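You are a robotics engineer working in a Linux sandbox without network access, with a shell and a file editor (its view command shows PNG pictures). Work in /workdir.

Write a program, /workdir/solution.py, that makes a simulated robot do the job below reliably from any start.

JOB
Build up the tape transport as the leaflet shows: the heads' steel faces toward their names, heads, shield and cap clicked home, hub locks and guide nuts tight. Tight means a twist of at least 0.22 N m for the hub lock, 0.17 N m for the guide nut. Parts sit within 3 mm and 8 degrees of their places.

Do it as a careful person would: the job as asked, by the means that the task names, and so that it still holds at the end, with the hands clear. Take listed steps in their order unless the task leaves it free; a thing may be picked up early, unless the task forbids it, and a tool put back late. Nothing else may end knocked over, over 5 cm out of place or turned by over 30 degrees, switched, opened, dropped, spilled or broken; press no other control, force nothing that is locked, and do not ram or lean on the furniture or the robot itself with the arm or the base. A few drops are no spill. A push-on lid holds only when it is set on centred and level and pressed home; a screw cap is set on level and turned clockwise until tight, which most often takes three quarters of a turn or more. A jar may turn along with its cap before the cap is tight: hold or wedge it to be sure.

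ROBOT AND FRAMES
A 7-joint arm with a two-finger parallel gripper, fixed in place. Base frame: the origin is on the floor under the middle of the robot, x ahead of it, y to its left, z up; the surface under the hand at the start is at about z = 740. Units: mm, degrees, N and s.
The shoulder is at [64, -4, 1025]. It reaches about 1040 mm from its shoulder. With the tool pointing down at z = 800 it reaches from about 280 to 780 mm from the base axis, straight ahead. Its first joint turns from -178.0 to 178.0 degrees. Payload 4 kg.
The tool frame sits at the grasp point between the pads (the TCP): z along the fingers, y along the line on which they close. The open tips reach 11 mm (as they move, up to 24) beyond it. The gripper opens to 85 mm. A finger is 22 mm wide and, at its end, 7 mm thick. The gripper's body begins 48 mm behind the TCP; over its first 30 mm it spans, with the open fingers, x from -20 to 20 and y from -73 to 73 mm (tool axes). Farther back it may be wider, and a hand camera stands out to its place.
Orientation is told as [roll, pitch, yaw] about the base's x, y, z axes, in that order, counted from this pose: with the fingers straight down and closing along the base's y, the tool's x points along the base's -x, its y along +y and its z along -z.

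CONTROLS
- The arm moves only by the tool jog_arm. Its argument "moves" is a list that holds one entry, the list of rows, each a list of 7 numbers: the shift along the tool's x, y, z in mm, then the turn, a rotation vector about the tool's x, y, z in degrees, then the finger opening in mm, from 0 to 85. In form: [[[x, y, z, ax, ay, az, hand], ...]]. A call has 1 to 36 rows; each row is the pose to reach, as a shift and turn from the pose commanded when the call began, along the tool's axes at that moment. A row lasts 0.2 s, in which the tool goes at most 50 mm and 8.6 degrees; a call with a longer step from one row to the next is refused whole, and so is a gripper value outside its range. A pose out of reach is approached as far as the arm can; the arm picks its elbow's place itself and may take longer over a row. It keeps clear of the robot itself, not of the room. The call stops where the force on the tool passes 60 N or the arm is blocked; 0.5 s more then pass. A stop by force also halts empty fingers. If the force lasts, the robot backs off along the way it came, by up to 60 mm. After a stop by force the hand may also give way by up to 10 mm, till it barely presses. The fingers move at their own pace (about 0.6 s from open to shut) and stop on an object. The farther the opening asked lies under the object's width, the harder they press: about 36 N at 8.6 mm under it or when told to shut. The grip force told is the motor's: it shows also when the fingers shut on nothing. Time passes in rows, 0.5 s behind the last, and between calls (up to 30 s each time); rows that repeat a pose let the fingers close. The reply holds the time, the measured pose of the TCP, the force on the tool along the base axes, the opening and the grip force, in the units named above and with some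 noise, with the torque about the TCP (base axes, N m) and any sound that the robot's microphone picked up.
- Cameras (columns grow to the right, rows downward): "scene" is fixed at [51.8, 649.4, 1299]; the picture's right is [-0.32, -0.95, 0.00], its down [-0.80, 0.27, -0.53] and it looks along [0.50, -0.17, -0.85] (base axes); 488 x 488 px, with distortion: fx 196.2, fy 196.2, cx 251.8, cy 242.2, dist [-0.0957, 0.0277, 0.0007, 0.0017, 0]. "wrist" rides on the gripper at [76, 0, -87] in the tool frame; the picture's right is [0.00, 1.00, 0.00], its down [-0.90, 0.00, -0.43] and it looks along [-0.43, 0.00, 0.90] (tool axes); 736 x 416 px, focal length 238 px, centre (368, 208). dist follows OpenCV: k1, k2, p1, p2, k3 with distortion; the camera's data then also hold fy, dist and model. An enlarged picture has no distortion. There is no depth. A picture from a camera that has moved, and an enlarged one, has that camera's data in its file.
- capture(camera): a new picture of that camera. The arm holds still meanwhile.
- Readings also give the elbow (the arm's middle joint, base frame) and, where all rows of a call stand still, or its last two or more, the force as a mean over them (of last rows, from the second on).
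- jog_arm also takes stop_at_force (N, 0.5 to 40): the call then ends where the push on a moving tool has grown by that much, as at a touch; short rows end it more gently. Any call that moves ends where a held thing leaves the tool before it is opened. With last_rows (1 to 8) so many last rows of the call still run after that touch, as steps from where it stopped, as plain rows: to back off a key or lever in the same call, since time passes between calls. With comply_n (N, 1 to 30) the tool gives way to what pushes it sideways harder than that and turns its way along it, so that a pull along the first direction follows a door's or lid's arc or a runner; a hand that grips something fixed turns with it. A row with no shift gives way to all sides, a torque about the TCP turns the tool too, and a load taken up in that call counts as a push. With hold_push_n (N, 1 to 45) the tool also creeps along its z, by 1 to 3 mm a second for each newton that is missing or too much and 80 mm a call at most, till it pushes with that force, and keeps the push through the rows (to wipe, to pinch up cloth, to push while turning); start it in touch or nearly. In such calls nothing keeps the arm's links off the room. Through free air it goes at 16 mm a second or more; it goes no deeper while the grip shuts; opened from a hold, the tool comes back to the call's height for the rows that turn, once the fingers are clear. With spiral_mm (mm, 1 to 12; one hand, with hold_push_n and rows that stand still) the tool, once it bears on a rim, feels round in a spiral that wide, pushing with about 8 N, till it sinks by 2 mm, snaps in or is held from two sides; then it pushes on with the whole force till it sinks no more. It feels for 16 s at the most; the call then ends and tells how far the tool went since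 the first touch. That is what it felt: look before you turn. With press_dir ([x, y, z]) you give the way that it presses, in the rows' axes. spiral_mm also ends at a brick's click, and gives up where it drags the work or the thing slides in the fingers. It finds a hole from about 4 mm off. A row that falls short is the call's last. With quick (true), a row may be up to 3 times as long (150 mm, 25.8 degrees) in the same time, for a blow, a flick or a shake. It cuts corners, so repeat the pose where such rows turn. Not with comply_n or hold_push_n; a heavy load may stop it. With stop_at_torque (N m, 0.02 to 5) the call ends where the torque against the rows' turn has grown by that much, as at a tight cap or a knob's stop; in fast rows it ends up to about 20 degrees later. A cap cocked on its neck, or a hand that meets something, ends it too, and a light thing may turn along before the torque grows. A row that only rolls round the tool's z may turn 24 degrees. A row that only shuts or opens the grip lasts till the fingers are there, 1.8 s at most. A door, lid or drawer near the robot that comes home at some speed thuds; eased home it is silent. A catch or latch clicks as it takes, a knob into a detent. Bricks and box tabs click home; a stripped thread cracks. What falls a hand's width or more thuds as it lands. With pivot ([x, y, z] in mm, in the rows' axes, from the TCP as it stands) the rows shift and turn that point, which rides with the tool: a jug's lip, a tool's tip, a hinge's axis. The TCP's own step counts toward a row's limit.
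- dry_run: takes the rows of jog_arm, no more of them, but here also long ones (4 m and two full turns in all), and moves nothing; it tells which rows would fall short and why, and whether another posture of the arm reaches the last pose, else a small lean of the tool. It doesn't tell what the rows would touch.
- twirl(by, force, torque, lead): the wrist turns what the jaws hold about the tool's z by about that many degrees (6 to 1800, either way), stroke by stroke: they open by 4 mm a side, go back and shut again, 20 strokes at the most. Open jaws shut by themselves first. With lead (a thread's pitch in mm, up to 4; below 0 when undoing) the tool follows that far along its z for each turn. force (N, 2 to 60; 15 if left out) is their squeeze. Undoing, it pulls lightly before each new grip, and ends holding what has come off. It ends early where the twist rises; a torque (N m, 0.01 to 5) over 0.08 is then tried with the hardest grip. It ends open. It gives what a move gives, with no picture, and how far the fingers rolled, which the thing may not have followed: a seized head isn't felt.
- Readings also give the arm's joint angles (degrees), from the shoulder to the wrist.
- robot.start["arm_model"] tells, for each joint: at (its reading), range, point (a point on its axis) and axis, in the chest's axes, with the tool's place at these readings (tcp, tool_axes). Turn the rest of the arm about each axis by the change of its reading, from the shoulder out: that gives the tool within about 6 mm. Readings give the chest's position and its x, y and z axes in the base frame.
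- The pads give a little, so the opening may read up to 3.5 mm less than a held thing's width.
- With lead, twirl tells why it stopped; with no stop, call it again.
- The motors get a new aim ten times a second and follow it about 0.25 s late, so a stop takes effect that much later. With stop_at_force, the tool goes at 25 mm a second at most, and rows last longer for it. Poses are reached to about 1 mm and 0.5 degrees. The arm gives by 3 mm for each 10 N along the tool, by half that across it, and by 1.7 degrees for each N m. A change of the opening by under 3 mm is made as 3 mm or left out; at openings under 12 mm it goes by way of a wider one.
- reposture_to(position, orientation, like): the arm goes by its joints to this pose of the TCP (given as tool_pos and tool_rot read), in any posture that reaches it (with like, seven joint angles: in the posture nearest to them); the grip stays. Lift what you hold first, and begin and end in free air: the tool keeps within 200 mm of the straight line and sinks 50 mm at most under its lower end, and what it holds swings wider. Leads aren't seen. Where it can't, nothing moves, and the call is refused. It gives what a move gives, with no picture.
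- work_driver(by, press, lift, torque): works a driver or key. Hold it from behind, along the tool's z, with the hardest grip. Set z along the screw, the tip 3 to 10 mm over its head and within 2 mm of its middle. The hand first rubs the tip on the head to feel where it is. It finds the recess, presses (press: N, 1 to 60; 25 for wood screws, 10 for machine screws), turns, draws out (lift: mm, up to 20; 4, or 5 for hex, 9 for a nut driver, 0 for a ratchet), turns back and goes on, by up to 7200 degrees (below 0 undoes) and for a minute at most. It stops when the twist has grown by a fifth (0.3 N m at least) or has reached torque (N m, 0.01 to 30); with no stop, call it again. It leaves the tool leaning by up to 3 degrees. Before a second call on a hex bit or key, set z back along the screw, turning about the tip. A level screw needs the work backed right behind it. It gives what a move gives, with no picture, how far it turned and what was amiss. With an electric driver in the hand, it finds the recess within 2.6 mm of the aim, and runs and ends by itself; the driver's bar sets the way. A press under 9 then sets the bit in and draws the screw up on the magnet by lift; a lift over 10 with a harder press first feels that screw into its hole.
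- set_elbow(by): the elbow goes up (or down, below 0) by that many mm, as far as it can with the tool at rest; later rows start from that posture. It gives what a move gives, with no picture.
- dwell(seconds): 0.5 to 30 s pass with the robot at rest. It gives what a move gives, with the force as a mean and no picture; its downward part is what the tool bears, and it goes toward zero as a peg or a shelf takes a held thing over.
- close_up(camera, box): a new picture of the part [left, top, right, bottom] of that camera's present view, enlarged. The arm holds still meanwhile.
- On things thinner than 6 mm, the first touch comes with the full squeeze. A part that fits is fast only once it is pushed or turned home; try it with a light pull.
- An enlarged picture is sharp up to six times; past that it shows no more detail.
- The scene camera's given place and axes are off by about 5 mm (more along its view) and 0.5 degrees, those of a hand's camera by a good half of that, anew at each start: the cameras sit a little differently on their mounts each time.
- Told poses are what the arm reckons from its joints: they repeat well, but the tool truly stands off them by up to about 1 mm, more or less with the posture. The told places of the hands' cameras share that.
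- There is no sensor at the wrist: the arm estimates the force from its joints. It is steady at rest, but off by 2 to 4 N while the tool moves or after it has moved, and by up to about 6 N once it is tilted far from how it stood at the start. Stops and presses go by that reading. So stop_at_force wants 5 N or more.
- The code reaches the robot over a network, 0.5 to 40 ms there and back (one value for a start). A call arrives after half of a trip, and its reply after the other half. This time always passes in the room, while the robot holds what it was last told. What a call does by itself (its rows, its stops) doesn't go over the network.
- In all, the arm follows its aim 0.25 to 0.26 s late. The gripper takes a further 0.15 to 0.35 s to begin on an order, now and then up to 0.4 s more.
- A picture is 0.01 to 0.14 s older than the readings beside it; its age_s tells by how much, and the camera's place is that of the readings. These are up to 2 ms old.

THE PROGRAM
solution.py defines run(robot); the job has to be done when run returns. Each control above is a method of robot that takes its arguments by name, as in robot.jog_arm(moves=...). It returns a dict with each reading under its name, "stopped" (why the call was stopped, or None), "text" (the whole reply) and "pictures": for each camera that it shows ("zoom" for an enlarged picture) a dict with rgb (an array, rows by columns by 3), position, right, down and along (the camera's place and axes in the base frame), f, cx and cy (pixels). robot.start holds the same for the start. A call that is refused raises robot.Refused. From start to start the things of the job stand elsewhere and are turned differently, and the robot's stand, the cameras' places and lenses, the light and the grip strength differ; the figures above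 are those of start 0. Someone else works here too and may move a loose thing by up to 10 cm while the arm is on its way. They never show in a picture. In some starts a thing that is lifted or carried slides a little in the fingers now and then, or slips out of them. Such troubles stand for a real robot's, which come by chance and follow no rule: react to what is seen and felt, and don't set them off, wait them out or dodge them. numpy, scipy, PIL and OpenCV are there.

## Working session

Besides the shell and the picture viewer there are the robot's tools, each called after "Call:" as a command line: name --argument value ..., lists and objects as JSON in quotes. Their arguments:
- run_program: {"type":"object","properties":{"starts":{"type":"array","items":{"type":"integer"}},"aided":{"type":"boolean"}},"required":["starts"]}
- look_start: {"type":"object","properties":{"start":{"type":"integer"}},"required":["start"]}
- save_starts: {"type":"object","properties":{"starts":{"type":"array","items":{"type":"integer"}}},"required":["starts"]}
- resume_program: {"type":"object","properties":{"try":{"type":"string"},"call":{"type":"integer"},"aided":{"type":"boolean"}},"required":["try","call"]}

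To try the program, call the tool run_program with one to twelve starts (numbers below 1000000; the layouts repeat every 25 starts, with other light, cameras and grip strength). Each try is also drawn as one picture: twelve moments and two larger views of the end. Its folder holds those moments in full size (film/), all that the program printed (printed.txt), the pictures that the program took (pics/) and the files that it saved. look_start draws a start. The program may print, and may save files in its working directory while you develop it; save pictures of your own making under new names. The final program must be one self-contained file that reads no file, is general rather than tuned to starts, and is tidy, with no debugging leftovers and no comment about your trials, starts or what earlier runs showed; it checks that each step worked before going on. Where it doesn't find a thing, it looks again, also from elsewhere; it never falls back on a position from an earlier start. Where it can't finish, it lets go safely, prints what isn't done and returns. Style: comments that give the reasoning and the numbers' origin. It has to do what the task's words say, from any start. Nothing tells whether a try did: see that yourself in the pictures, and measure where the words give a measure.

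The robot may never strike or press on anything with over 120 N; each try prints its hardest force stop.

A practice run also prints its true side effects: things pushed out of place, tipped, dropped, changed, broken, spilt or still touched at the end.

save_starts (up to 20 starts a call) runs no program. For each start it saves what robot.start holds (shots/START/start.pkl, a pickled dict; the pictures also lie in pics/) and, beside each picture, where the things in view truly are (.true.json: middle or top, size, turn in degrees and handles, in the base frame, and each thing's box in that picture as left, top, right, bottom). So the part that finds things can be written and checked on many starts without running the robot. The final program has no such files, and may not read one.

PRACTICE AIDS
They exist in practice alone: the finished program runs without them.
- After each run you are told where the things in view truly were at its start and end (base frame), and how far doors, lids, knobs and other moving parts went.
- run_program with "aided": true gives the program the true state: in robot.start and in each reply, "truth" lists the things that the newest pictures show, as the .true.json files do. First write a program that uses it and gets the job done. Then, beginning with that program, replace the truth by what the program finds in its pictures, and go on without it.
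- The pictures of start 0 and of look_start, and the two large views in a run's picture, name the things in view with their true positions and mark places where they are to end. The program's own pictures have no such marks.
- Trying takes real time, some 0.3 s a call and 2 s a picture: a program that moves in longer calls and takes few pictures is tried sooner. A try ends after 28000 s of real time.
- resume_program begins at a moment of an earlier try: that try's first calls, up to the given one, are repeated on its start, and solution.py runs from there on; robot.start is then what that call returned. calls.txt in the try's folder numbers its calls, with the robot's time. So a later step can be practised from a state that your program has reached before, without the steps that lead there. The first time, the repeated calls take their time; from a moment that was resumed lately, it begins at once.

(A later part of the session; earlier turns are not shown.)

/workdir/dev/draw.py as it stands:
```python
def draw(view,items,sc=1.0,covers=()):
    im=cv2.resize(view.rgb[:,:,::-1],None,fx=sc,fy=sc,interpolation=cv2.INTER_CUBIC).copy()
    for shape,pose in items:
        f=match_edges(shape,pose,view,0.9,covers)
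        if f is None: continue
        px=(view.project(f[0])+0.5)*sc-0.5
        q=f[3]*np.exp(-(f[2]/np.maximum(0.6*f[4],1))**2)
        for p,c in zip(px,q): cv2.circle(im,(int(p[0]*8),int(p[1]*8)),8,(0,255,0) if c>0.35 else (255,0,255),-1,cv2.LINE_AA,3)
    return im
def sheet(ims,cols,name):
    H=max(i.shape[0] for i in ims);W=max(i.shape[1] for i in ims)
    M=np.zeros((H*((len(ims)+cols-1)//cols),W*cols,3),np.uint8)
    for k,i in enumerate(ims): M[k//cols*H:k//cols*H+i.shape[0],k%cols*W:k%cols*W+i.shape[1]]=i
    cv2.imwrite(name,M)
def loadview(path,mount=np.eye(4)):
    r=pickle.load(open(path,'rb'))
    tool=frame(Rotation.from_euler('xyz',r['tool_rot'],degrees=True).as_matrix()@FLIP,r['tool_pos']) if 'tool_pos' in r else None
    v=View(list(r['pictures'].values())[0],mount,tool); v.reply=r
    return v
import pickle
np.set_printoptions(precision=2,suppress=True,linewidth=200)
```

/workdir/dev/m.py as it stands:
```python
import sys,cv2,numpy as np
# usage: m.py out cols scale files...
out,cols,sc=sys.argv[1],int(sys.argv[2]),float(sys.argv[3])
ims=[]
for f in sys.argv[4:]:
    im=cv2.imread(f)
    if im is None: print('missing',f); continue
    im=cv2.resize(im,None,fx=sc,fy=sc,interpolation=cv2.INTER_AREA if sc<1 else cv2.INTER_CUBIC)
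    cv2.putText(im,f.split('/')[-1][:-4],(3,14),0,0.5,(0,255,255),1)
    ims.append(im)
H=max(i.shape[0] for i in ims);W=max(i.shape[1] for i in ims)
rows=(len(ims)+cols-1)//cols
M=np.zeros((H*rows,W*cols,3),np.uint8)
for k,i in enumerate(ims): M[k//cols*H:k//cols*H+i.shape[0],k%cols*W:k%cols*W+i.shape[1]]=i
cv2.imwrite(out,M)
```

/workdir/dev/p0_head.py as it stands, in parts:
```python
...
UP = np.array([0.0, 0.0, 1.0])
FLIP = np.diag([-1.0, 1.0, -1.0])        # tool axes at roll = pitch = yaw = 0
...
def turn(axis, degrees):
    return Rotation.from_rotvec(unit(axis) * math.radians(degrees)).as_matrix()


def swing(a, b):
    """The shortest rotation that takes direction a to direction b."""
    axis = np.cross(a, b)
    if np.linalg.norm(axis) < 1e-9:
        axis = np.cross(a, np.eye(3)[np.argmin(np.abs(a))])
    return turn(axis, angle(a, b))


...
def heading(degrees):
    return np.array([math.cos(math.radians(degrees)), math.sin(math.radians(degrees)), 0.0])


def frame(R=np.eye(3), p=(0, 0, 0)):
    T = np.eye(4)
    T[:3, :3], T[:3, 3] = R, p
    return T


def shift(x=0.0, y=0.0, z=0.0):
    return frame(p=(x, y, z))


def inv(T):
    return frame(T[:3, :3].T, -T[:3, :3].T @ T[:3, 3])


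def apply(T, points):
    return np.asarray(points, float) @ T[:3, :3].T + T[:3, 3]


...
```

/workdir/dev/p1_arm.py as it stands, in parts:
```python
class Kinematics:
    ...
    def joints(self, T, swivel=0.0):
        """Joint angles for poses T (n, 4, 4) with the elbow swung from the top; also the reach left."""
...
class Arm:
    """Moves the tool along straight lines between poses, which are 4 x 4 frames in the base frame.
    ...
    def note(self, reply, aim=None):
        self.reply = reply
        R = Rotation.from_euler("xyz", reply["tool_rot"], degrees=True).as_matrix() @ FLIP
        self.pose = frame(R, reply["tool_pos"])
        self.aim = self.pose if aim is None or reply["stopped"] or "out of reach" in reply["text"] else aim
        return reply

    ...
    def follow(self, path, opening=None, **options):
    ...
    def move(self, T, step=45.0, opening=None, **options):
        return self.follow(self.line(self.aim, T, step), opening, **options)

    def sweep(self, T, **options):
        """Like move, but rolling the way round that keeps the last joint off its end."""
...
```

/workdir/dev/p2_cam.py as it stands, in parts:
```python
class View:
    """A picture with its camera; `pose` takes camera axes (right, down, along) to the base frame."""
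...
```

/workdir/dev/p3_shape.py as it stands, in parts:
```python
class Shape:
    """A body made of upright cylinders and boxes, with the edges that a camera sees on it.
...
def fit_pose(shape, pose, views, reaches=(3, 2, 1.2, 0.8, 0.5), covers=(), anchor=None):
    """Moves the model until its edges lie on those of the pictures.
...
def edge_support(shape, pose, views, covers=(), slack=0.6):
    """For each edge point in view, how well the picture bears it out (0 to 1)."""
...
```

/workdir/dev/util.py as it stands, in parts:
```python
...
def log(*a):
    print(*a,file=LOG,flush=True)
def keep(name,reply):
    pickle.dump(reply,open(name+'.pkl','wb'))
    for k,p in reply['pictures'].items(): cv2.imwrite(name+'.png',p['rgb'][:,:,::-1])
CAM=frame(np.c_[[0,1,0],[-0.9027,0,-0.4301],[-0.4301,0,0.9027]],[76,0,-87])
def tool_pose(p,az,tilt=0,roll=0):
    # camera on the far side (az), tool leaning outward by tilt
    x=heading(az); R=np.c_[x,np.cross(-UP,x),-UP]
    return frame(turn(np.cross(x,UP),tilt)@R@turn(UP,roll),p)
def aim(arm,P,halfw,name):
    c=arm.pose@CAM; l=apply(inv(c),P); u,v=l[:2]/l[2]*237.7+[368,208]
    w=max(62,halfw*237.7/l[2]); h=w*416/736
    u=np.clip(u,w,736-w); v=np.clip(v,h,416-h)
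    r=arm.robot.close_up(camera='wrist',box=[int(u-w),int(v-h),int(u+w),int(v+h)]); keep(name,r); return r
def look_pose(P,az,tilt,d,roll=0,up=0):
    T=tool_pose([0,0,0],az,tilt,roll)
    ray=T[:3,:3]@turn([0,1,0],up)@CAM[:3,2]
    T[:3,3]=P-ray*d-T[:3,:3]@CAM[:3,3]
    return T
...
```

View /workdir/view/a.png

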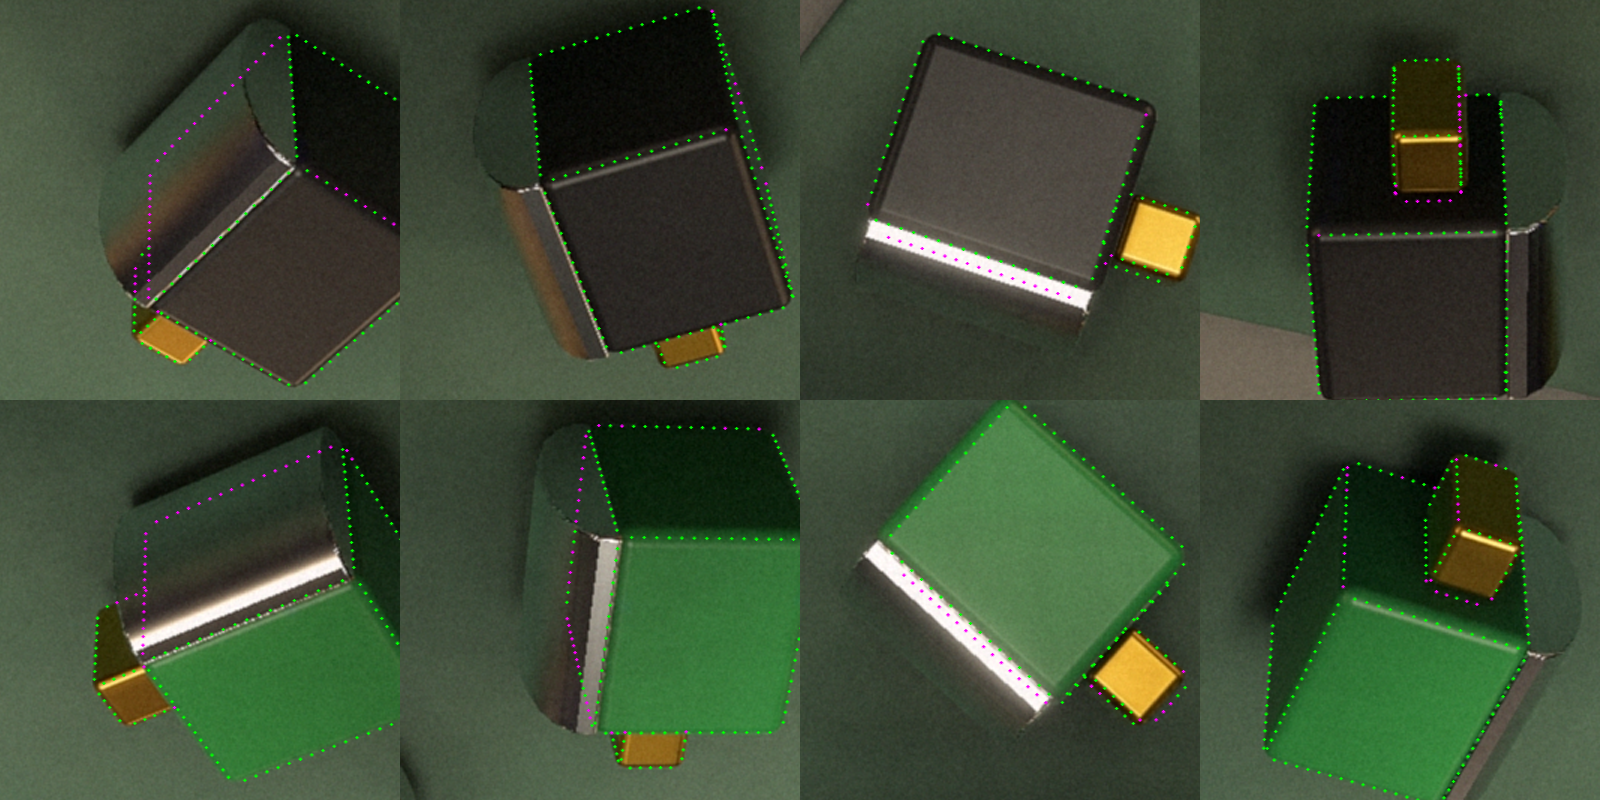

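```bash
cd /workdir
cat > dev/p4_parts.py <<'EOF'
# The deck's frame lies on its top, x along the long side, the heads' names toward -y.
SPINDLES = [(-100, 66), (100, 66)]
GUIDES = [(-148, -50), (148, -50)]
SOCKETS = [(-52, -30), (-10, -30), (32, -30)]
SHIELD_POSTS = [(-80, -30), (60, -30)]
PIN = (82, -94)
DECK = Shape(
    rounds=[(*p, *size) for p in SPINDLES for size in ((10.3, 0, 3), (3.9, 3, 51.2))]
    + [(*p, *size) for p in GUIDES for size in ((7.9, 0, 4), (2.9, 4, 47.3))]
    + [(*p, *size) for p in SHIELD_POSTS for size in ((5, 0, 35.4), (3, 35.4, 43.3))]
    + [(82, -68, 7.6, 0, 4), (82, -68, 3.9, 4, 27.5), (*PIN, 2.9, 5, 30.3)],
    boxes=[(-179.2, 179.2, -124.2, 124.2, -40, 0), (-68, 48, -44, -16, 0, 8), (29.7, 90.3, -101.3, -86.7, 0, 5)],
    rings=[(*p, 49.3, 0) for p in SPINDLES],
    panels=[(x - 6.55, x + 6.55, y - 4.15, y + 4.15, 8) for x, y in SOCKETS]
    + [(x - 19.15, x + 19.15, -68.4, -56.1, 0) for x, _ in SOCKETS], pitch=3)
RACK = Shape(boxes=[(-85, 85, -18, 18, 0, 10)], panels=[(x - 6.6, x + 6.6, -4.15, 4.15, 10) for x in (-60, 0, 60)])


def turned(*steps, bore=None, pitch=1.5):
    """A round part from its steps (radius, top), starting at z = 0."""
    feet = [0] + [top for _, top in steps]
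    rings = [(0, 0, bore, z) for z in (0, feet[-1])] if bore else []
    return Shape([(0, 0, r, foot, top) for (r, top), foot in zip(steps, feet)], rings=rings, pitch=pitch)


SHAPES = {
    "reel": turned((44.5, 6), (15.4, 20), bore=4.8, pitch=2),
    "adaptor": turned((37.8, 8), (24.8, 30), bore=4.7, pitch=2),
    "lock": turned((16, 16), bore=4.4),
    "flange": turned((15.6, 8), bore=3.9),
    "sleeve": turned((10.4, 15.6), bore=3.5),
    "nut": turned((12.1, 13), bore=3.8),
    "roller": Shape([(0, 0, 18, 0.4, 15.4)], rings=[(0, 0, r, z) for r in (3.5, 7.6) for z in (0.4, 15.4)], pitch=1.5),
    "cap": turned((10.9, 11.8)),
    "shield": Shape(boxes=[(-80, 80, -16.9, 16.9, 0.2, 11.8)], rings=[(x, 0, 3.6, z) for x in (-70, 70) for z in (0.2, 11.8)]),
    "head": Shape(boxes=[(-9.7, 9.7, -6.9, 10.7, 0.3, 21.5), (-5.6, 5.6, -3.15, 3.15, -6.8, 0.3)], pitch=1.5),
}


def reach_of(width):
    """How far the fingertips stand beyond the TCP; they swing on links of 57 mm."""
    return 24 - 57.15 * (0.996 - math.sqrt(1 - ((width / 2 - 5.2) / 57.15) ** 2))


def hand_boxes(width):
    w, tip = width / 2, reach_of(width)
    finger = [(11, w, w + 7.5, tip - 14, tip), (11, w, w + 10, tip - 26, tip - 14), (11, w, w + 15, tip - 38, tip - 26),
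              (19.5, min(w, 12), w + 32, -78, tip - 38)]
    return [(-x, x, *sorted((s * y0, s * y1)), z0, z1) for x, y0, y1, z0, z1 in finger for s in (-1, 1)]


EOF
cat > dev/x.py <<'EOF'
MOUNT=pickle.load(open('/workdir/dev/mount3.pkl','rb'))
START=pickle.load(open('/workdir/shots/3/start.pkl','rb'))
def vec(T): return np.r_[T[:3,3],Rotation.from_matrix(T[:3,:3]).as_rotvec(degrees=True)]
class X:
    def __init__(s,robot):
        s.robot=robot
        if 'arm_model' not in robot.start:
            for k in ('arm_model',): robot.start[k]=START[k]
        s.arm=Arm(robot); s.k=0; s.arm.opening=robot.start['grip_width']
        s.D=frame(turn(UP,-44.93),[424.69,411.06,788.5])
    def say(s,tag,r=None):
        r=r or s.arm.reply
        extra=[l for l in r['text'].split('\n') if not l.startswith(('time','tool_','force','torque','grip','joint','elbow','chest','mean'))]
        log(tag,'t',r['time'],'pos',vec(s.arm.pose)[:3],'F',r['force'],r.get('mean force',''),'T',r['torque'],'w',r['grip_width'],r['gripper_force'],'|',' / '.join(extra))
    def see(s,P,half,name=None):
        a=s.arm; c=a.pose@CAM; l=apply(inv(c),P); u,v=l[:2]/l[2]*237.7+[368,208]
        w=min(368,max(62,half*237.7/l[2])); h=w*416/736
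        u=np.clip(u,w,736-w); v=np.clip(v,h,416-h)
        r=s.robot.close_up(camera='wrist',box=[int(u-w),int(v-h),int(u+w),int(v+h)])
        r.update({k:a.reply[k] for k in ('tool_pos','tool_rot','grip_width')})
        s.k+=1; keep(name or f'v{s.k}',r)
        v=View(r['pictures']['zoom'],MOUNT,a.pose); v.covers=[(Shape(boxes=hand_boxes(a.reply['grip_width']),pitch=30),a.pose)]
        return v
    def go(s,T,**k):
        s.arm.sweep(T,**k); return s.arm.follow([T])
    def up(s,z=900):
        a=s.arm; a.move(frame(a.aim[:3,:3],[*a.aim[:2,3],z]))
    def find(s,kind,T):
        P=T[:3,3]+[0,0,8]; az=math.degrees(math.atan2(P[1],P[0])); V=[]
        s.up()
        for roll in (-40,40):
            for extra in range(0,50,5):
                G=frame(p=P)@frame(turn(np.cross(heading(az),UP),extra))@frame(p=-P)@look_pose(P,az-roll,-5,220)
                if s.arm.kin.joints(G[None])[1][0]>20: break
            s.go(G,opening=85); V.append(s.see(P,90 if kind in('reel','adaptor') else 160 if kind=='shield' else 55))
        T=fit_pose(SHAPES[kind],T,V,(4,3,2,1.2,.8,.5)); log(kind,vec(T),edge_support(SHAPES[kind],T,V).mean())
        return T
    def pick(s,kind,T,G,w,squeeze=9):
        a=s.arm
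        s.go(G@shift(z=-50),opening=w+14); a.move(G,step=10,stop_at_force=10); s.say('down')
        a.follow([a.aim],w-squeeze); s.say('shut')
        held=inv(a.pose)@T
        a.move(shift(z=40)@a.aim,step=15); s.say('lifted')
        return held
    def inhand(s,kind,held):
        a=s.arm; v=s.see(apply(a.pose@held,[0,0,8]),80 if kind in('reel','adaptor') else 140 if kind=='shield' else 45)
        T=fit_pose(SHAPES[kind],a.pose@held,[v],(2,1.2,.8,.5),anchor=(a.pose@held,a.pose,(1,1,.5,.01,.02,.01)))
        log('in hand',vec(inv(a.pose@held)@T),edge_support(SHAPES[kind],T,[v]).mean())
        cv2.imwrite(f'h{s.k}.png',draw(v,[(SHAPES[kind],T)]))
        return inv(a.pose)@T
    def deck(s,P,covers=()):
        a=s.arm; v=s.see(P,130)
        D=fit_pose(DECK,s.D,[v],(2,1.2,.8,.5),covers,anchor=(s.D,s.D,(2,2,.3,.002,.002,.01)))
        log('deck',vec(inv(s.D)@D),edge_support(DECK,D,[v],covers).mean())
        cv2.imwrite(f'd{s.k}.png',draw(v,[(DECK,D)],covers=covers))
        return D
def top_grip(T,w,foot,roll=0,tilt=0):
    P=T[:3,3]; az=math.degrees(math.atan2(P[1],P[0]))
    G=tool_pose(P+[0,0,foot],az,tilt,roll)
    return G@shift(z=-reach_of(w))
def seat(x,held,p,az_roll=0):
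    # tool pose putting the held round part upright at p
    P=np.array(p); az=math.degrees(math.atan2(P[1],P[0]))
    G=tool_pose([0,0,0],az,0,az_roll); R=swing((G@held)[:3,2],UP)@G[:3,:3]
    return frame(R,P-R@held[:3,3])
EOF
cat > dev/e2.py <<'EOF'
def run(robot):
    x=X(robot); a=x.arm
    a.move(frame(a.pose[:3,:3],[*a.pose[:2,3],1060]))
    T=x.find('reel',frame(p=[672.4,297.8,748.5]))
    held=x.pick('reel',T,top_grip(T,32,7.5),32)
    x.up(900); held=x.inhand('reel',held)
    x.go(seat(x,held,apply(x.D,[100,66,75])))
    held=x.inhand('reel',held)
    D=x.deck(apply(x.D,[100,40,0]),[(SHAPES['reel'],a.pose@held)])
    for off in (0,0.8,1.3,1.8,2.4,3.2):
        x.go(seat(x,held,apply(D,[100+off,66,56]))); log('off',off,apply(inv(D),(a.pose@held)[:3,3]))
        a.move(seat(x,held,apply(D,[100+off,66,36])),step=2,stop_at_force=8); x.say('in'); log('  at',apply(inv(D),(a.pose@held)[:3,3]))
        p=a.pose.copy(); a.move(shift(z=25)@a.aim,step=10); log('  back',vec(inv(p)@a.pose),a.reply['force'])
        held=x.inhand('reel',held)
EOF
cat > dev/mk.sh <<'EOF'
cd /workdir; cat dev/p0_head.py dev/p1_arm.py dev/p2_cam.py dev/p3_shape.py dev/p4_parts.py dev/util.py dev/draw.py dev/x.py dev/$1.py > solution.py
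EOF
sh dev/mk.sh e2
```

```text
(no output)
```

Call:
run_program --starts '[3]' --aided true

```text
start 3: the program crashed; ended at 0 s after 1 calls; force stops 0; side effects: none; picture: runs/012_start3/film.png
truly, at the start (base frame, mm): transport deck middle [424.0, 410.0, 794.0], turned -45.0 degrees; reel table middle [327.0, 670.0, 758.0], turned 44.0 degrees; hub adaptor middle [220.0, 802.0, 763.0], turned 73.0 degrees; guide flange middle [233.0, 532.0, 752.0], turned -96.0 degrees; guide flange middle [213.0, 631.0, 752.0], turned -45.0 degrees; guide sleeve middle [197.0, 565.0, 756.0], turned -45.0 degrees; reel table middle [672.0, 297.0, 758.0], turned -45.0 degrees; hub adaptor middle [743.0, 190.0, 763.0], turned 62.0 degrees; guide flange middle [593.0, 218.0, 752.0], turned -166.0 degrees; guide flange middle [848.0, 228.0, 748.0], turned 59.0 degrees; guide sleeve middle [617.0, 142.0, 756.0], turned 90.0 degrees; pinch roller middle [665.0, 108.0, 756.0], turned -118.0 degrees; hub lock middle [261.0, 726.0, 756.0], turned 34.0 degrees; guide nut middle [41.0, 643.0, 754.0], turned 28.0 degrees; hub lock middle [774.0, 52.0, 748.0], turned 5.0 degrees; guide nut middle [834.0, 149.0, 746.0], turned 105.0 degrees
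truly, at the end (base frame, mm): transport deck middle [424.0, 410.0, 794.0], turned -45.0 degrees; reel table middle [327.0, 670.0, 758.0], turned 44.0 degrees; hub adaptor middle [220.0, 802.0, 763.0], turned 73.0 degrees; guide flange middle [233.0, 532.0, 752.0], turned -96.0 degrees; guide flange middle [213.0, 631.0, 752.0], turned -45.0 degrees; guide sleeve middle [197.0, 565.0, 756.0], turned -45.0 degrees; reel table middle [672.0, 297.0, 758.0], turned -45.0 degrees; hub adaptor middle [743.0, 190.0, 763.0], turned 62.0 degrees; guide flange middle [593.0, 218.0, 752.0], turned -166.0 degrees; guide flange middle [848.0, 228.0, 748.0], turned 59.0 degrees; guide sleeve middle [617.0, 142.0, 756.0], turned 90.0 degrees; pinch roller middle [665.0, 108.0, 756.0], turned -118.0 degrees; hub lock middle [261.0, 726.0, 756.0], turned 34.0 degrees; guide nut middle [41.0, 643.0, 754.0], turned 28.0 degrees; hub lock middle [774.0, 52.0, 748.0], turned 5.0 degrees; guide nut middle [834.0, 149.0, 746.0], turned 105.0 degrees
Traceback (most recent call last):
  File "solution.py", line 565, in run
    a.move(frame(a.pose[:3,:3],[*a.pose[:2,3],1060]))
    ~~~~~~^^^^^^^^^^^^^^^^^^^^^^^^^^^^^^^^^^^^^^^^^^^
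  File "solution.py", line 153, in move
    return self.follow(self.line(self.aim, T, step), opening, **options)
           ~~~~~~~~~~~^^^^^^^^^^^^^^^^^^^^^^^^^^^^^^^^^^^^^^^^^^^^^^^^^^
  File "solution.py", line 136, in follow
    self.note(self.robot.jog_arm(moves=[self.rows(part, self.opening)], **options), part[-1])
              ~~~~~~~~~~~~~~~~~~^^^^^^^^^^^^^^^^^^^^^^^^^^^^^^^^^^^^^^^^^^^^^^^^^^
Refused: 85.2 is not a number from 0 to 85
```

```bash
cd /workdir && sed -i "s/s.arm.opening=robot.start\['grip_width'\]/s.arm.opening=min(85,robot.start['grip_width'])/" dev/x.py && sh dev/mk.sh e2
```

```text
(no output)
```

Call:
run_program --starts '[3]' --aided true

```text
start 3: the program ran to its end; ended at 52 s after 49 calls; force stops 0; side effects: tr table1 is still touched; picture: runs/013_start3/film.png
truly, at the start (base frame, mm): transport deck middle [424.0, 410.0, 794.0], turned -45.0 degrees; reel table middle [327.0, 670.0, 758.0], turned 44.0 degrees; hub adaptor middle [220.0, 802.0, 763.0], turned 73.0 degrees; guide flange middle [233.0, 532.0, 752.0], turned -96.0 degrees; guide flange middle [213.0, 631.0, 752.0], turned -45.0 degrees; guide sleeve middle [197.0, 565.0, 756.0], turned -45.0 degrees; reel table middle [672.0, 297.0, 758.0], turned -45.0 degrees; hub adaptor middle [743.0, 190.0, 763.0], turned 62.0 degrees; guide flange middle [593.0, 218.0, 752.0], turned -166.0 degrees; guide flange middle [848.0, 228.0, 748.0], turned 59.0 degrees; guide sleeve middle [617.0, 142.0, 756.0], turned 90.0 degrees; pinch roller middle [665.0, 108.0, 756.0], turned -118.0 degrees; hub lock middle [261.0, 726.0, 756.0], turned 34.0 degrees; guide nut middle [41.0, 643.0, 754.0], turned 28.0 degrees; hub lock middle [774.0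, 52.0, 748.0], turned 5.0 degrees; guide nut middle [834.0, 149.0, 746.0], turned 105.0 degrees
truly, at the end (base frame, mm): transport deck middle [424.0, 410.0, 794.0], turned -45.0 degrees; reel table middle [327.0, 670.0, 758.0], turned 44.0 degrees; hub adaptor middle [220.0, 802.0, 763.0], turned 73.0 degrees; guide flange middle [233.0, 532.0, 752.0], turned -96.0 degrees; guide flange middle [213.0, 631.0, 752.0], turned -45.0 degrees; guide sleeve middle [197.0, 565.0, 756.0], turned -45.0 degrees; reel table middle [544.0, 384.0, 875.0], turned -39.0 degrees; hub adaptor middle [743.0, 190.0, 763.0], turned 62.0 degrees; guide flange middle [593.0, 218.0, 752.0], turned -166.0 degrees; guide flange middle [848.0, 228.0, 748.0], turned 59.0 degrees; guide sleeve middle [617.0, 142.0, 756.0], turned 90.0 degrees; pinch roller middle [665.0, 108.0, 756.0], turned -118.0 degrees; hub lock middle [261.0, 726.0, 756.0], turned 34.0 degrees; guide nut middle [41.0, 643.0, 754.0], turned 28.0 degrees; hub lock middle [774.0, 52.0, 748.0], turned 5.0 degrees; guide nut middle [834.0, 149.0, 746.0], turned 105.0 degrees
```

```bash
cd /workdir && d=$(ls -d runs/* | tail -1); cat $d/log.txt; python dev/m.py view/a.png 2 1 $d/h3.png $d/h4.png $d/d5.png $d/h8.png
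```

```text
reel [672.42 297.84 748.34  -0.09  -0.1   -0.  ] 0.7432721534574434
down t 15.7 pos [672.4 297.9 778.7] F [2.5, 0.2, 0.2]  T [0.13, 0.29, 0.2] w 46.0 0.1 | 
shut t 17.6 pos [672.5 297.8 779.9] F [2.7, 0.4, -0.9] [2.8, 0.09, -0.57] T [-0.02, 0.46, 0.05] w 31.6 36.3 | 
lifted t 18.8 pos [672.4 297.8 819.3] F [0.0, 1.9, -1.8]  T [-0.25, -0.03, 0.14] w 31.6 36.4 | 
in hand [-0.52  0.5  -0.76 -0.22  0.28  0.  ] 0.6827006922388271
in hand [ 0.4  -0.39  0.71 -0.07 -0.46 -0.  ] 0.6826615667168382
deck [ 0.33  0.3   0.14 -0.19  0.02  0.02] 0.6688091701519985
off 0 [100.19  65.73  56.32]
in t 26.3 pos [542.8 386.9 856.3] F [2.2, 0.3, -0.6]  T [-0.14, 0.17, 0.28] w 31.6 36.4 | 
  at [99.99 65.73 36.32]
  back [ -0.29   0.02 -25.3    0.     0.     0.  ] [2.4, -0.4, -2.2]
in hand [ 0.12  0.24  0.46 -0.13  0.19  0.  ] 0.7051164381448269
off 0.8 [100.72  65.63  56.29]
in t 31.7 pos [543.  386.  856.3] F [0.7, -2.5, -2.4]  T [0.43, 0.17, 0.14] w 31.6 36.4 | 
  at [100.38  65.62  36.79]
  back [ -0.16   0.45 -24.31   0.     0.     0.  ] [2.5, -0.5, -3.3]
in hand [-0.01  0.    0.   -0.04  0.25  0.  ] 0.7258847215010564
off 1.3 [101.01  65.73  56.09]
in t 37.0 pos [542.6 385.9 856.2] F [-0.1, 1.8, 0.0]  T [0.08, 0.36, 0.37] w 31.6 35.7 | 
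  at [100.2   65.53  36.69]
  back [  1.23   1.03 -25.1   -0.2    0.1    0.1 ] [1.9, -0.3, -1.3]
in hand [-0.66 -0.22 -0.23 -0.36  1.21  0.  ] 0.7080527191986364
off 1.8 [102.19  65.57  56.25]
in t 41.5 pos [544.2 385.8 871.2] F [1.4, 1.7, -0.1]  T [-0.05, 0.21, 0.12] w 31.2 34.3 | stopped in row 6: the force on the tool changed by as much as was asked; the commanded pose now lies on the row's line, as far along as the tool got
  at [101.57  66.3   51.45]
  back [  0.1    0.14 -26.01  -0.1    0.1    0.1 ] [2.1, -0.4, -1.3]
in hand [-1.59 -0.41  0.68 -1.52  5.1  -0.03] 0.7386477187146326
off 2.4 [102.84  65.33  56.63]
in t 46.0 pos [543.6 384.1 871.5] F [0.9, 0.6, 2.2]  T [-0.09, 0.19, 0.1] w 31.2 35.3 | stopped in row 6: the force on the tool changed by as much as was asked; the commanded pose now lies on the row's line, as far along as the tool got
  at [102.63  65.98  52.43]
  back [  2.01   0.2  -24.94   0.     0.     0.  ] [2.5, 1.8, -2.1]
in hand [ 0.19 -0.11 -0.37 -0.37  0.47 -0.  ] 0.6940276915584727
off 3.2 [102.58  65.71  55.89]
in t 50.6 pos [543.1 383.6 871.7] F [1.5, 0.0, 2.2]  T [0.17, 0.03, 0.15] w 31.2 35.6 | stopped in row 6: the force on the tool changed by as much as was asked; the commanded pose now lies on the row's line, as far along as the tool got
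  at [102.76  65.93  52.3 ]
  back [  2.62   0.33 -24.77  -0.    -0.2   -0.  ] [-0.1, 0.3, -2.9]
in hand [ 0.13  0.29  0.07 -0.03  0.11 -0.  ] 0.7168093269615403
```

View /workdir/view/a.png

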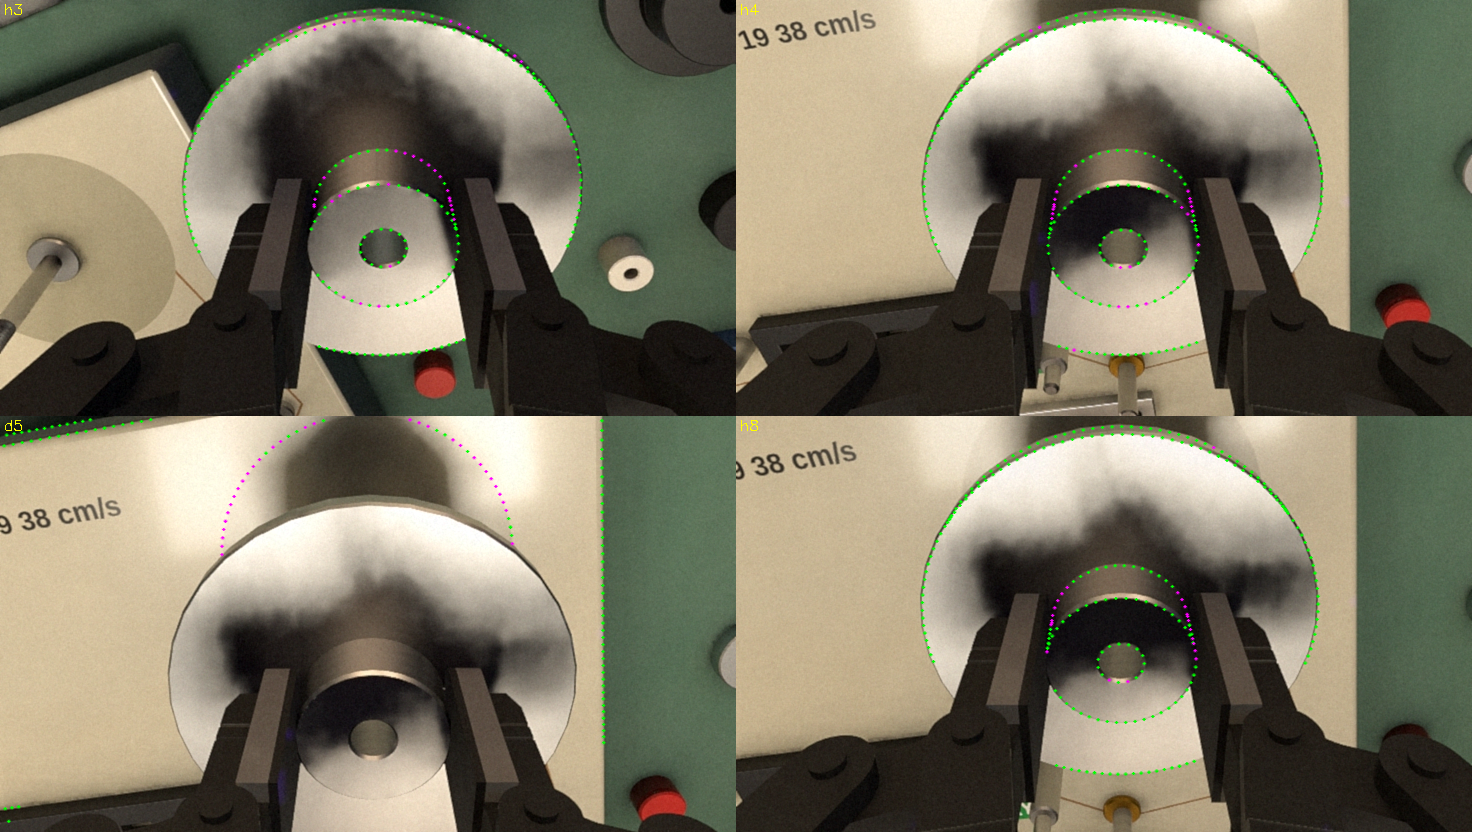

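```bash
cd /workdir && python - <<'EOF'
s=open('dev/x.py').read()
s=s.replace("v=View(r['pictures']['zoom'],MOUNT,a.pose);","v=View(r['pictures']['zoom'],MOUNT); a.pose=v.tool=v.told@inv(CAMX);")
s=s.replace("class X:","CAMX=inv(frame(Rotation.from_euler('xyz',START['tool_rot'],degrees=True).as_matrix()@FLIP,START['tool_pos']))@View(START['pictures']['wrist']).told\nclass X:")
s=s.replace("def top_grip","""    def put(s,kind,held,xy,tip,z,off=(0,0),roll=0,force=8,covers=(),spiral=True):
        a=s.arm; s.up(900)
        s.go(seat(s,held,apply(s.D,[*xy,tip+20]),roll)); held=s.inhand(kind,held)
        D=s.deck(apply(s.D,[xy[0]*0.8,xy[1]*0.8,0]),[(SHAPES[kind],a.pose@held),*covers])
        at=lambda h:seat(s,held,apply(D,[xy[0]+off[0],xy[1]+off[1],h]),roll)
        where=lambda:apply(inv(D),(a.pose@held)[:3,3])
        a.move(at(tip+8),step=6); c=frame(p=(a.aim[:3,3]-a.pose[:3,3])*[1,1,0]); log('  at',where())
        a.move(c@at(tip+2.5),step=3); c=frame(p=(a.aim[:3,3]-a.pose[:3,3])*[1,1,0]); log('  at',where())
        a.move(c@at(z-2),step=2.5,stop_at_force=force); s.say('in'); log('  at',where())
        if spiral and where()[2]>max(tip-2,z+3):
            a.follow([a.aim]*4,hold_push_n=8,spiral_mm=4); s.say('spiral'); log('  at',where())
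            a.move(shift(z=z-2-where()[2])@a.aim,step=2.5,stop_at_force=force); s.say('in'); log('  at',where())
        return held,where
    def let(s,w):
        a=s.arm; a.follow([a.aim],w+10); s.say('open'); a.move(a.aim@shift(z=-45),step=15); s.say('away')
    def fetch(s,kind,p,w,foot,tilt=0,roll=0):
        T=s.find(kind,frame(p=p) if len(p)==3 else p); return s.pick(kind,T,top_grip(T,w,foot,roll,tilt),w)
def top_grip""")
open('dev/x.py','w').write(s)
EOF
cat > dev/e2.py <<'EOF'
def run(robot):
    x=X(robot); a=x.arm; log(vec(inv(CAM)@CAMX))
    a.move(frame(a.pose[:3,:3],[*a.pose[:2,3],1060]))
    held=x.fetch('reel',[672.4,297.8,748.5],32,7.5)
    x.put('reel',held,(100,66),52,3,off=(2.5,0)); x.let(32)
    held=x.fetch('adaptor',[743,190,748.5],50,12,tilt=8)
    x.put('adaptor',held,(100,66),52,9); x.let(50)
    held=x.fetch('lock',[774,52,740.5],32,1.5,tilt=6)
    held,where=x.put('lock',held,(100,66),52,39,spiral=False)
    x.see(a.pose[:3,3],60,'before')
    for i in range(2):
        a.note(robot.twirl(by=1800,force=20,torque=0.3,lead=1.5)); x.say('twirl'); log(where())
        x.see(a.pose[:3,3],60,f'after{i}')
    x.let(32)
    x.go(look_pose(apply(x.D,[100,66,40]),40,-30,200)); x.see(apply(x.D,[100,66,40]),70,'end')
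EOF
sh dev/mk.sh e2
```

```text
(no output)
```

Call:
run_program --starts '[3]' --aided true

```text
start 3: the program crashed; ended at 203 s after 76 calls; force stops 0; side effects: none; picture: runs/014_start3/film.png
truly, at the start (base frame, mm): transport deck middle [424.0, 410.0, 794.0], turned -45.0 degrees; reel table middle [327.0, 670.0, 758.0], turned 44.0 degrees; hub adaptor middle [220.0, 802.0, 763.0], turned 73.0 degrees; guide flange middle [233.0, 532.0, 752.0], turned -96.0 degrees; guide flange middle [213.0, 631.0, 752.0], turned -45.0 degrees; guide sleeve middle [197.0, 565.0, 756.0], turned -45.0 degrees; reel table middle [672.0, 297.0, 758.0], turned -45.0 degrees; hub adaptor middle [743.0, 190.0, 763.0], turned 62.0 degrees; guide flange middle [593.0, 218.0, 752.0], turned -166.0 degrees; guide flange middle [848.0, 228.0, 748.0], turned 59.0 degrees; guide sleeve middle [617.0, 142.0, 756.0], turned 90.0 degrees; pinch roller middle [665.0, 108.0, 756.0], turned -118.0 degrees; hub lock middle [261.0, 726.0, 756.0], turned 34.0 degrees; guide nut middle [41.0, 643.0, 754.0], turned 28.0 degrees; hub lock middle [774.0, 52.0, 748.0], turned 5.0 degrees; guide nut middle [834.0, 149.0, 746.0], turned 105.0 degrees
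truly, at the end (base frame, mm): transport deck middle [424.0, 410.0, 794.0], turned -45.0 degrees; reel table middle [327.0, 670.0, 758.0], turned 44.0 degrees; hub adaptor middle [220.0, 802.0, 763.0], turned 73.0 degrees; guide flange middle [233.0, 532.0, 752.0], turned -96.0 degrees; guide flange middle [213.0, 631.0, 752.0], turned -45.0 degrees; guide sleeve middle [197.0, 565.0, 756.0], turned -45.0 degrees; reel table middle [542.0, 386.0, 801.0], turned -39.0 degrees; hub adaptor middle [542.0, 386.0, 812.0], turned 79.0 degrees; guide flange middle [593.0, 218.0, 752.0], turned -166.0 degrees; guide flange middle [848.0, 229.0, 744.0], turned 59.0 degrees; guide sleeve middle [617.0, 142.0, 756.0], turned 90.0 degrees; pinch roller middle [665.0, 108.0, 756.0], turned -118.0 degrees; hub lock middle [261.0, 726.0, 756.0], turned 34.0 degrees; guide nut middle [41.0, 644.0, 754.0], turned 28.0 degrees; hub lock middle [542.0, 386.0, 835.0], turned -155.0 degrees; black erase head middle [90.0, 658.0, 758.0], turned 30.0 degrees
Traceback (most recent call last):
  File "solution.py", line 595, in run
    x.go(look_pose(apply(x.D,[100,66,40]),40,-30,200)); x.see(apply(x.D,[100,66,40]),70,'end')
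    ~~~~^^^^^^^^^^^^^^^^^^^^^^^^^^^^^^^^^^^^^^^^^^^^^^
  File "solution.py", line 523, in go
    s.arm.sweep(T,**k); return s.arm.follow([T])
                               ~~~~~~~~~~~~^^^^^
  File "solution.py", line 136, in follow
    self.note(self.robot.jog_arm(moves=[self.rows(part, self.opening)], **options), part[-1])
              ~~~~~~~~~~~~~~~~~~^^^^^^^^^^^^^^^^^^^^^^^^^^^^^^^^^^^^^^^^^^^^^^^^^^
Refused: row 1 steps farther than a row can; nothing moved
```

```bash
cd /workdir && d=$(ls -d runs/* | tail -1); cat $d/log.txt; python dev/m.py view/a.png 2 0.8 $d/before.png $d/after0.png $d/after1.png $d/end.png
```

```text
[ 0.5  -0.18 -0.31 -0.13  0.04 -0.03]
reel [672.42 297.84 748.34  -0.09  -0.1   -0.  ] 0.7432721534574434
down t 15.7 pos [672.4 297.9 778.7] F [2.5, 0.2, 0.2]  T [0.13, 0.29, 0.2] w 46.0 0.1 | 
shut t 17.6 pos [672.5 297.8 779.9] F [2.7, 0.4, -0.9] [2.8, 0.09, -0.57] T [-0.02, 0.46, 0.05] w 31.6 36.3 | 
lifted t 18.8 pos [672.4 297.8 819.3] F [0.0, 1.9, -1.8]  T [-0.25, -0.03, 0.14] w 31.6 36.4 | 
in hand [ 0.01 -0.28  1.33  0.21 -0.32 -0.  ] 0.7178919733648632
deck [ 0.24  0.3   0.16 -0.28  0.07  0.06] 0.7196633200556973
  at [103.02  65.25  59.95]
  at [101.89  66.55  54.66]
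in t 25.3 pos [545.  387.5 872.2] F [1.2, -0.6, -0.5]  T [0.02, 0.15, 0.06] w 31.6 35.9 | stopped in row 3: the force on the tool changed by as much as was asked; the commanded pose now lies on the row's line, as far along as the tool got
  at [101.67  67.39  53.76]
spiral t 29.1 pos [543.3 387.2 858.6] F [-0.7, -1.0, 1.6] [-0.59, -0.34, 3.59] T [0.2, -0.05, 0.2] w 30.8 34.9 | the tool went since the first touch: [-2.1, -0.6, -13.1] / stopped in row 4: it sank and bears again, or is held from two sides; the commanded pose is now the measured one
  at [100.47  66.03  40.15]
in t 30.4 pos [543.3 387.2 858.5] F [-0.6, -1.1, 1.7]  T [0.1, -0.14, 0.15] w 30.8 34.8 | stopped in row 4: the force on the tool changed by as much as was asked; the commanded pose now lies on the row's line, as far along as the tool got
  at [100.47  66.03  40.05]
open t 31.6 pos [543.3 387.2 858.5] F [-0.1, -1.3, 0.8] [-0.27, -1.26, 1.02] T [0.04, -0.07, 0.16] w 42.4 0.2 | 
away t 32.7 pos [543.2 386.8 903.4] F [1.5, 0.9, -3.5]  T [0.01, 0.22, 0.13] w 42.4 0.2 | 
adaptor [743.34 190.99 747.84  -0.47  -0.29   0.  ] 0.6231553978684088
down t 44.7 pos [739.6 189.8 779.7] F [2.1, 0.6, 0.0]  T [-0.08, 0.3, 0.23] w 64.4 0.1 | 
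shut t 46.5 pos [739.9 189.9 779.7] F [2.4, 1.4, -0.5] [2.31, 1.26, -0.38] T [-0.19, 0.37, -0.04] w 48.8 36.7 | 
lifted t 47.6 pos [739.7 189.6 819.2] F [2.1, 1.3, -1.7]  T [-0.11, 0.3, 0.1] w 48.8 36.3 | 
in hand [-0.31 -0.6   0.61 -0.56  0.54  0.01] 0.7622871036760211
deck [ 0.37  0.28  0.27 -0.33  0.02  0.07] 0.6293841174329228
  at [99.85 65.59 59.22]
  at [99.71 66.19 53.52]
in t 56.1 pos [539.6 384.7 855.4] F [2.8, 0.5, -1.2]  T [0.03, 0.41, 0.22] w 48.4 35.5 | stopped in row 11: the force on the tool changed by as much as was asked; the commanded pose now lies on the row's line, as far along as the tool got
  at [99.99 65.25 35.81]
open t 57.2 pos [540.5 384.8 855.6] F [2.9, 0.1, -0.3] [2.8, 0.26, -0.66] T [0.07, 0.22, 0.2] w 60.0 0.1 | 
away t 58.5 pos [534.9 380.3 900.4] F [2.8, 0.0, 0.1]  T [0.08, 0.34, 0.08] w 60.0 0.0 | 
lock [774.83  52.23 739.67  -0.37   0.44  -0.  ] 0.7219244825056907
down t 70.9 pos [772.8  52.6 765. ] F [1.0, 0.2, 0.9]  T [0.01, 0.18, 0.2] w 46.0 0.1 | 
shut t 72.9 pos [772.8  52.6 764.9] F [1.0, 0.2, 0.9] [1.02, 0.17, 0.89] T [0.02, 0.19, 0.19] w 30.4 35.9 | 
lifted t 74.0 pos [772.7  52.5 804.9] F [1.1, 0.5, -0.8]  T [-0.02, 0.17, 0.0] w 30.4 35.9 | 
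in hand [-0.69  0.18 -0.41 -0.01 -1.78 -0.01] 0.7008075796143045
deck [ 0.22  0.49 -0.36  0.28  0.09  0.06] 0.5416789279888438
  at [100.25  66.92  59.95]
  at [99.62 65.7  54.95]
in t 82.2 pos [541.6 386.8 864.7] F [-0.2, -1.1, -0.6]  T [0.15, 0.03, 0.29] w 30.4 35.8 | stopped in row 6: the force on the tool changed by as much as was asked; the commanded pose now lies on the row's line, as far along as the tool got
  at [99.98 65.75 50.75]
twirl t 147.7 pos [540.7 385.5 862.3] F [0.0, -2.0, -0.3] [0.21, -2.25, -0.25] T [0.46, -0.05, 0.16] w 45.6 0.2 | fingers rolled: 900.0 / strokes: 6
[100.03  66.92  48.57]
twirl t 199.0 pos [541.  385.6 862.3] F [0.8, -0.8, -1.4] [0.75, -0.84, -1.28] T [0.19, 0.12, 0.02] w 45.6 0.0 | fingers rolled: 361.0 / strokes: 5 / stopped: the twist at the wrist rose to the torque asked for
[100.14  64.39  48.36]
open t 200.3 pos [541.  385.6 862.4] F [0.9, -0.7, -1.4] [0.84, -0.74, -1.34] T [0.2, 0.11, 0.02] w 42.4 0.0 | 
away t 201.4 pos [538.  383.4 907. ] F [3.5, 0.5, -1.1]  T [0.11, 0.41, 0.04] w 42.4 0.0 | 
missing runs/014_start3/end.png[ WARN:0@0.026] global loadsave.cpp:275 findDecoder imread_('runs/014_start3/end.png'): can't open/read file: check file path/integrity
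```

View /workdir/view/a.png

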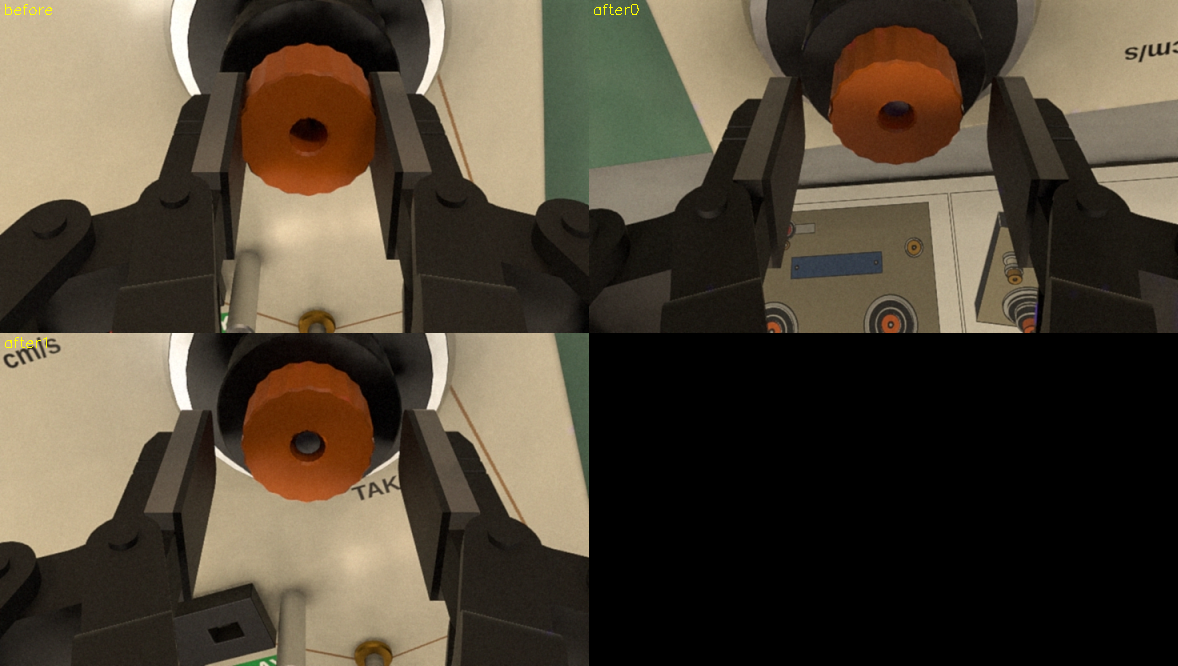

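```bash
cd /workdir && tail -14 runs/014_start3/calls.txt | cut -c1-150; cat > dev/e3.py <<'EOF'
def run(robot):
    x=X(robot); a=x.arm; a.opening=23
    x.say('start')
    az=a.reply['joint angles'][6]
    def roll(deg,**k):
        n=max(1,round(abs(deg)/k.pop('step',6))); path=[a.aim@frame(turn(UP,deg*(i+1)/n),[0,0,k.get('lead',0)*deg*(i+1)/n/360]) for i in range(n)]
        k.pop('lead',0); p=a.pose.copy(); a.follow(path,**k); x.say(f'roll {deg} {k} did {vec(inv(p)@a.pose)[[2,5]]} q7 {a.reply["joint angles"][6]}')
    for i in range(3):
        a.note(robot.twirl(by=720,force=20,torque=0.3,lead=3.0)); x.say(f'twirl q7 {a.reply["joint angles"][6]}')
        if a.reply['stopped']: break
    a.follow([a.aim],23); x.say('shut'); a.follow([a.aim]*3); x.say('still')
    for t in (0.1,0.2,0.3,0.4,0.5,0.7,1.0,1.5):
        roll(20,step=1,stop_at_torque=t); a.follow([a.aim]*3); x.say('  still')
        a.follow([a.aim],42); a.follow([a.aim]*2); x.say('  open');a.follow([a.aim],23); 
    x.see(a.pose[:3,3],60,'end')
EOF
sh dev/mk.sh e3
```

```text
62 78.4 s jog_arm
63 78.5 s close_up
64 78.5 s close_up
65 79.6 s jog_arm
66 80.5 s jog_arm
67 82.2 s jog_arm
68 82.2 s close_up
69 147.7 s twirl
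70 147.8 s close_up
71 199.0 s twirl
72 199.0 s close_up
73 200.3 s jog_arm
74 201.4 s jog_arm
75 203.3 s jog_arm
```

Call:
resume_program --try "runs/014_start3" --call 69 --aided true

```text
start 3: the program ran to its end; ended at 267 s after 44 calls; force stops 0; side effects: tr lock1 is still touched; picture: runs/015_start3/film.png
truly, at the start (base frame, mm): transport deck middle [424.0, 410.0, 794.0], turned -45.0 degrees; reel table middle [327.0, 670.0, 758.0], turned 44.0 degrees; hub adaptor middle [220.0, 802.0, 763.0], turned 73.0 degrees; guide flange middle [233.0, 532.0, 752.0], turned -96.0 degrees; guide flange middle [213.0, 631.0, 752.0], turned -45.0 degrees; guide sleeve middle [197.0, 565.0, 756.0], turned -45.0 degrees; reel table middle [672.0, 297.0, 758.0], turned -45.0 degrees; hub adaptor middle [743.0, 190.0, 763.0], turned 62.0 degrees; guide flange middle [593.0, 218.0, 752.0], turned -166.0 degrees; guide flange middle [848.0, 228.0, 748.0], turned 59.0 degrees; guide sleeve middle [617.0, 142.0, 756.0], turned 90.0 degrees; pinch roller middle [665.0, 108.0, 756.0], turned -118.0 degrees; hub lock middle [261.0, 726.0, 756.0], turned 34.0 degrees; guide nut middle [41.0, 643.0, 754.0], turned 28.0 degrees; hub lock middle [774.0, 52.0, 748.0], turned 5.0 degrees; guide nut middle [834.0, 149.0, 746.0], turned 105.0 degrees
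truly, at the end (base frame, mm): transport deck middle [424.0, 410.0, 794.0], turned -45.0 degrees; reel table middle [327.0, 670.0, 758.0], turned 44.0 degrees; hub adaptor middle [220.0, 802.0, 763.0], turned 73.0 degrees; guide flange middle [233.0, 532.0, 752.0], turned -96.0 degrees; guide flange middle [213.0, 631.0, 752.0], turned -45.0 degrees; guide sleeve middle [197.0, 565.0, 756.0], turned -45.0 degrees; reel table middle [542.0, 386.0, 801.0], turned -39.0 degrees; hub adaptor middle [542.0, 386.0, 812.0], turned 79.0 degrees; guide flange middle [593.0, 218.0, 752.0], turned -166.0 degrees; guide sleeve middle [617.0, 142.0, 756.0], turned 90.0 degrees; pinch roller middle [665.0, 108.0, 756.0], turned -118.0 degrees; hub lock middle [262.0, 726.0, 756.0], turned 34.0 degrees; guide nut middle [41.0, 644.0, 754.0], turned 28.0 degrees; hub lock middle [542.0, 386.0, 835.0], turned -173.0 degrees; guide nut middle [834.0, 149.0, 746.0], turned 105.0 degrees; black erase head middle [90.0, 658.0, 758.0], turned 31.0 degrees
```

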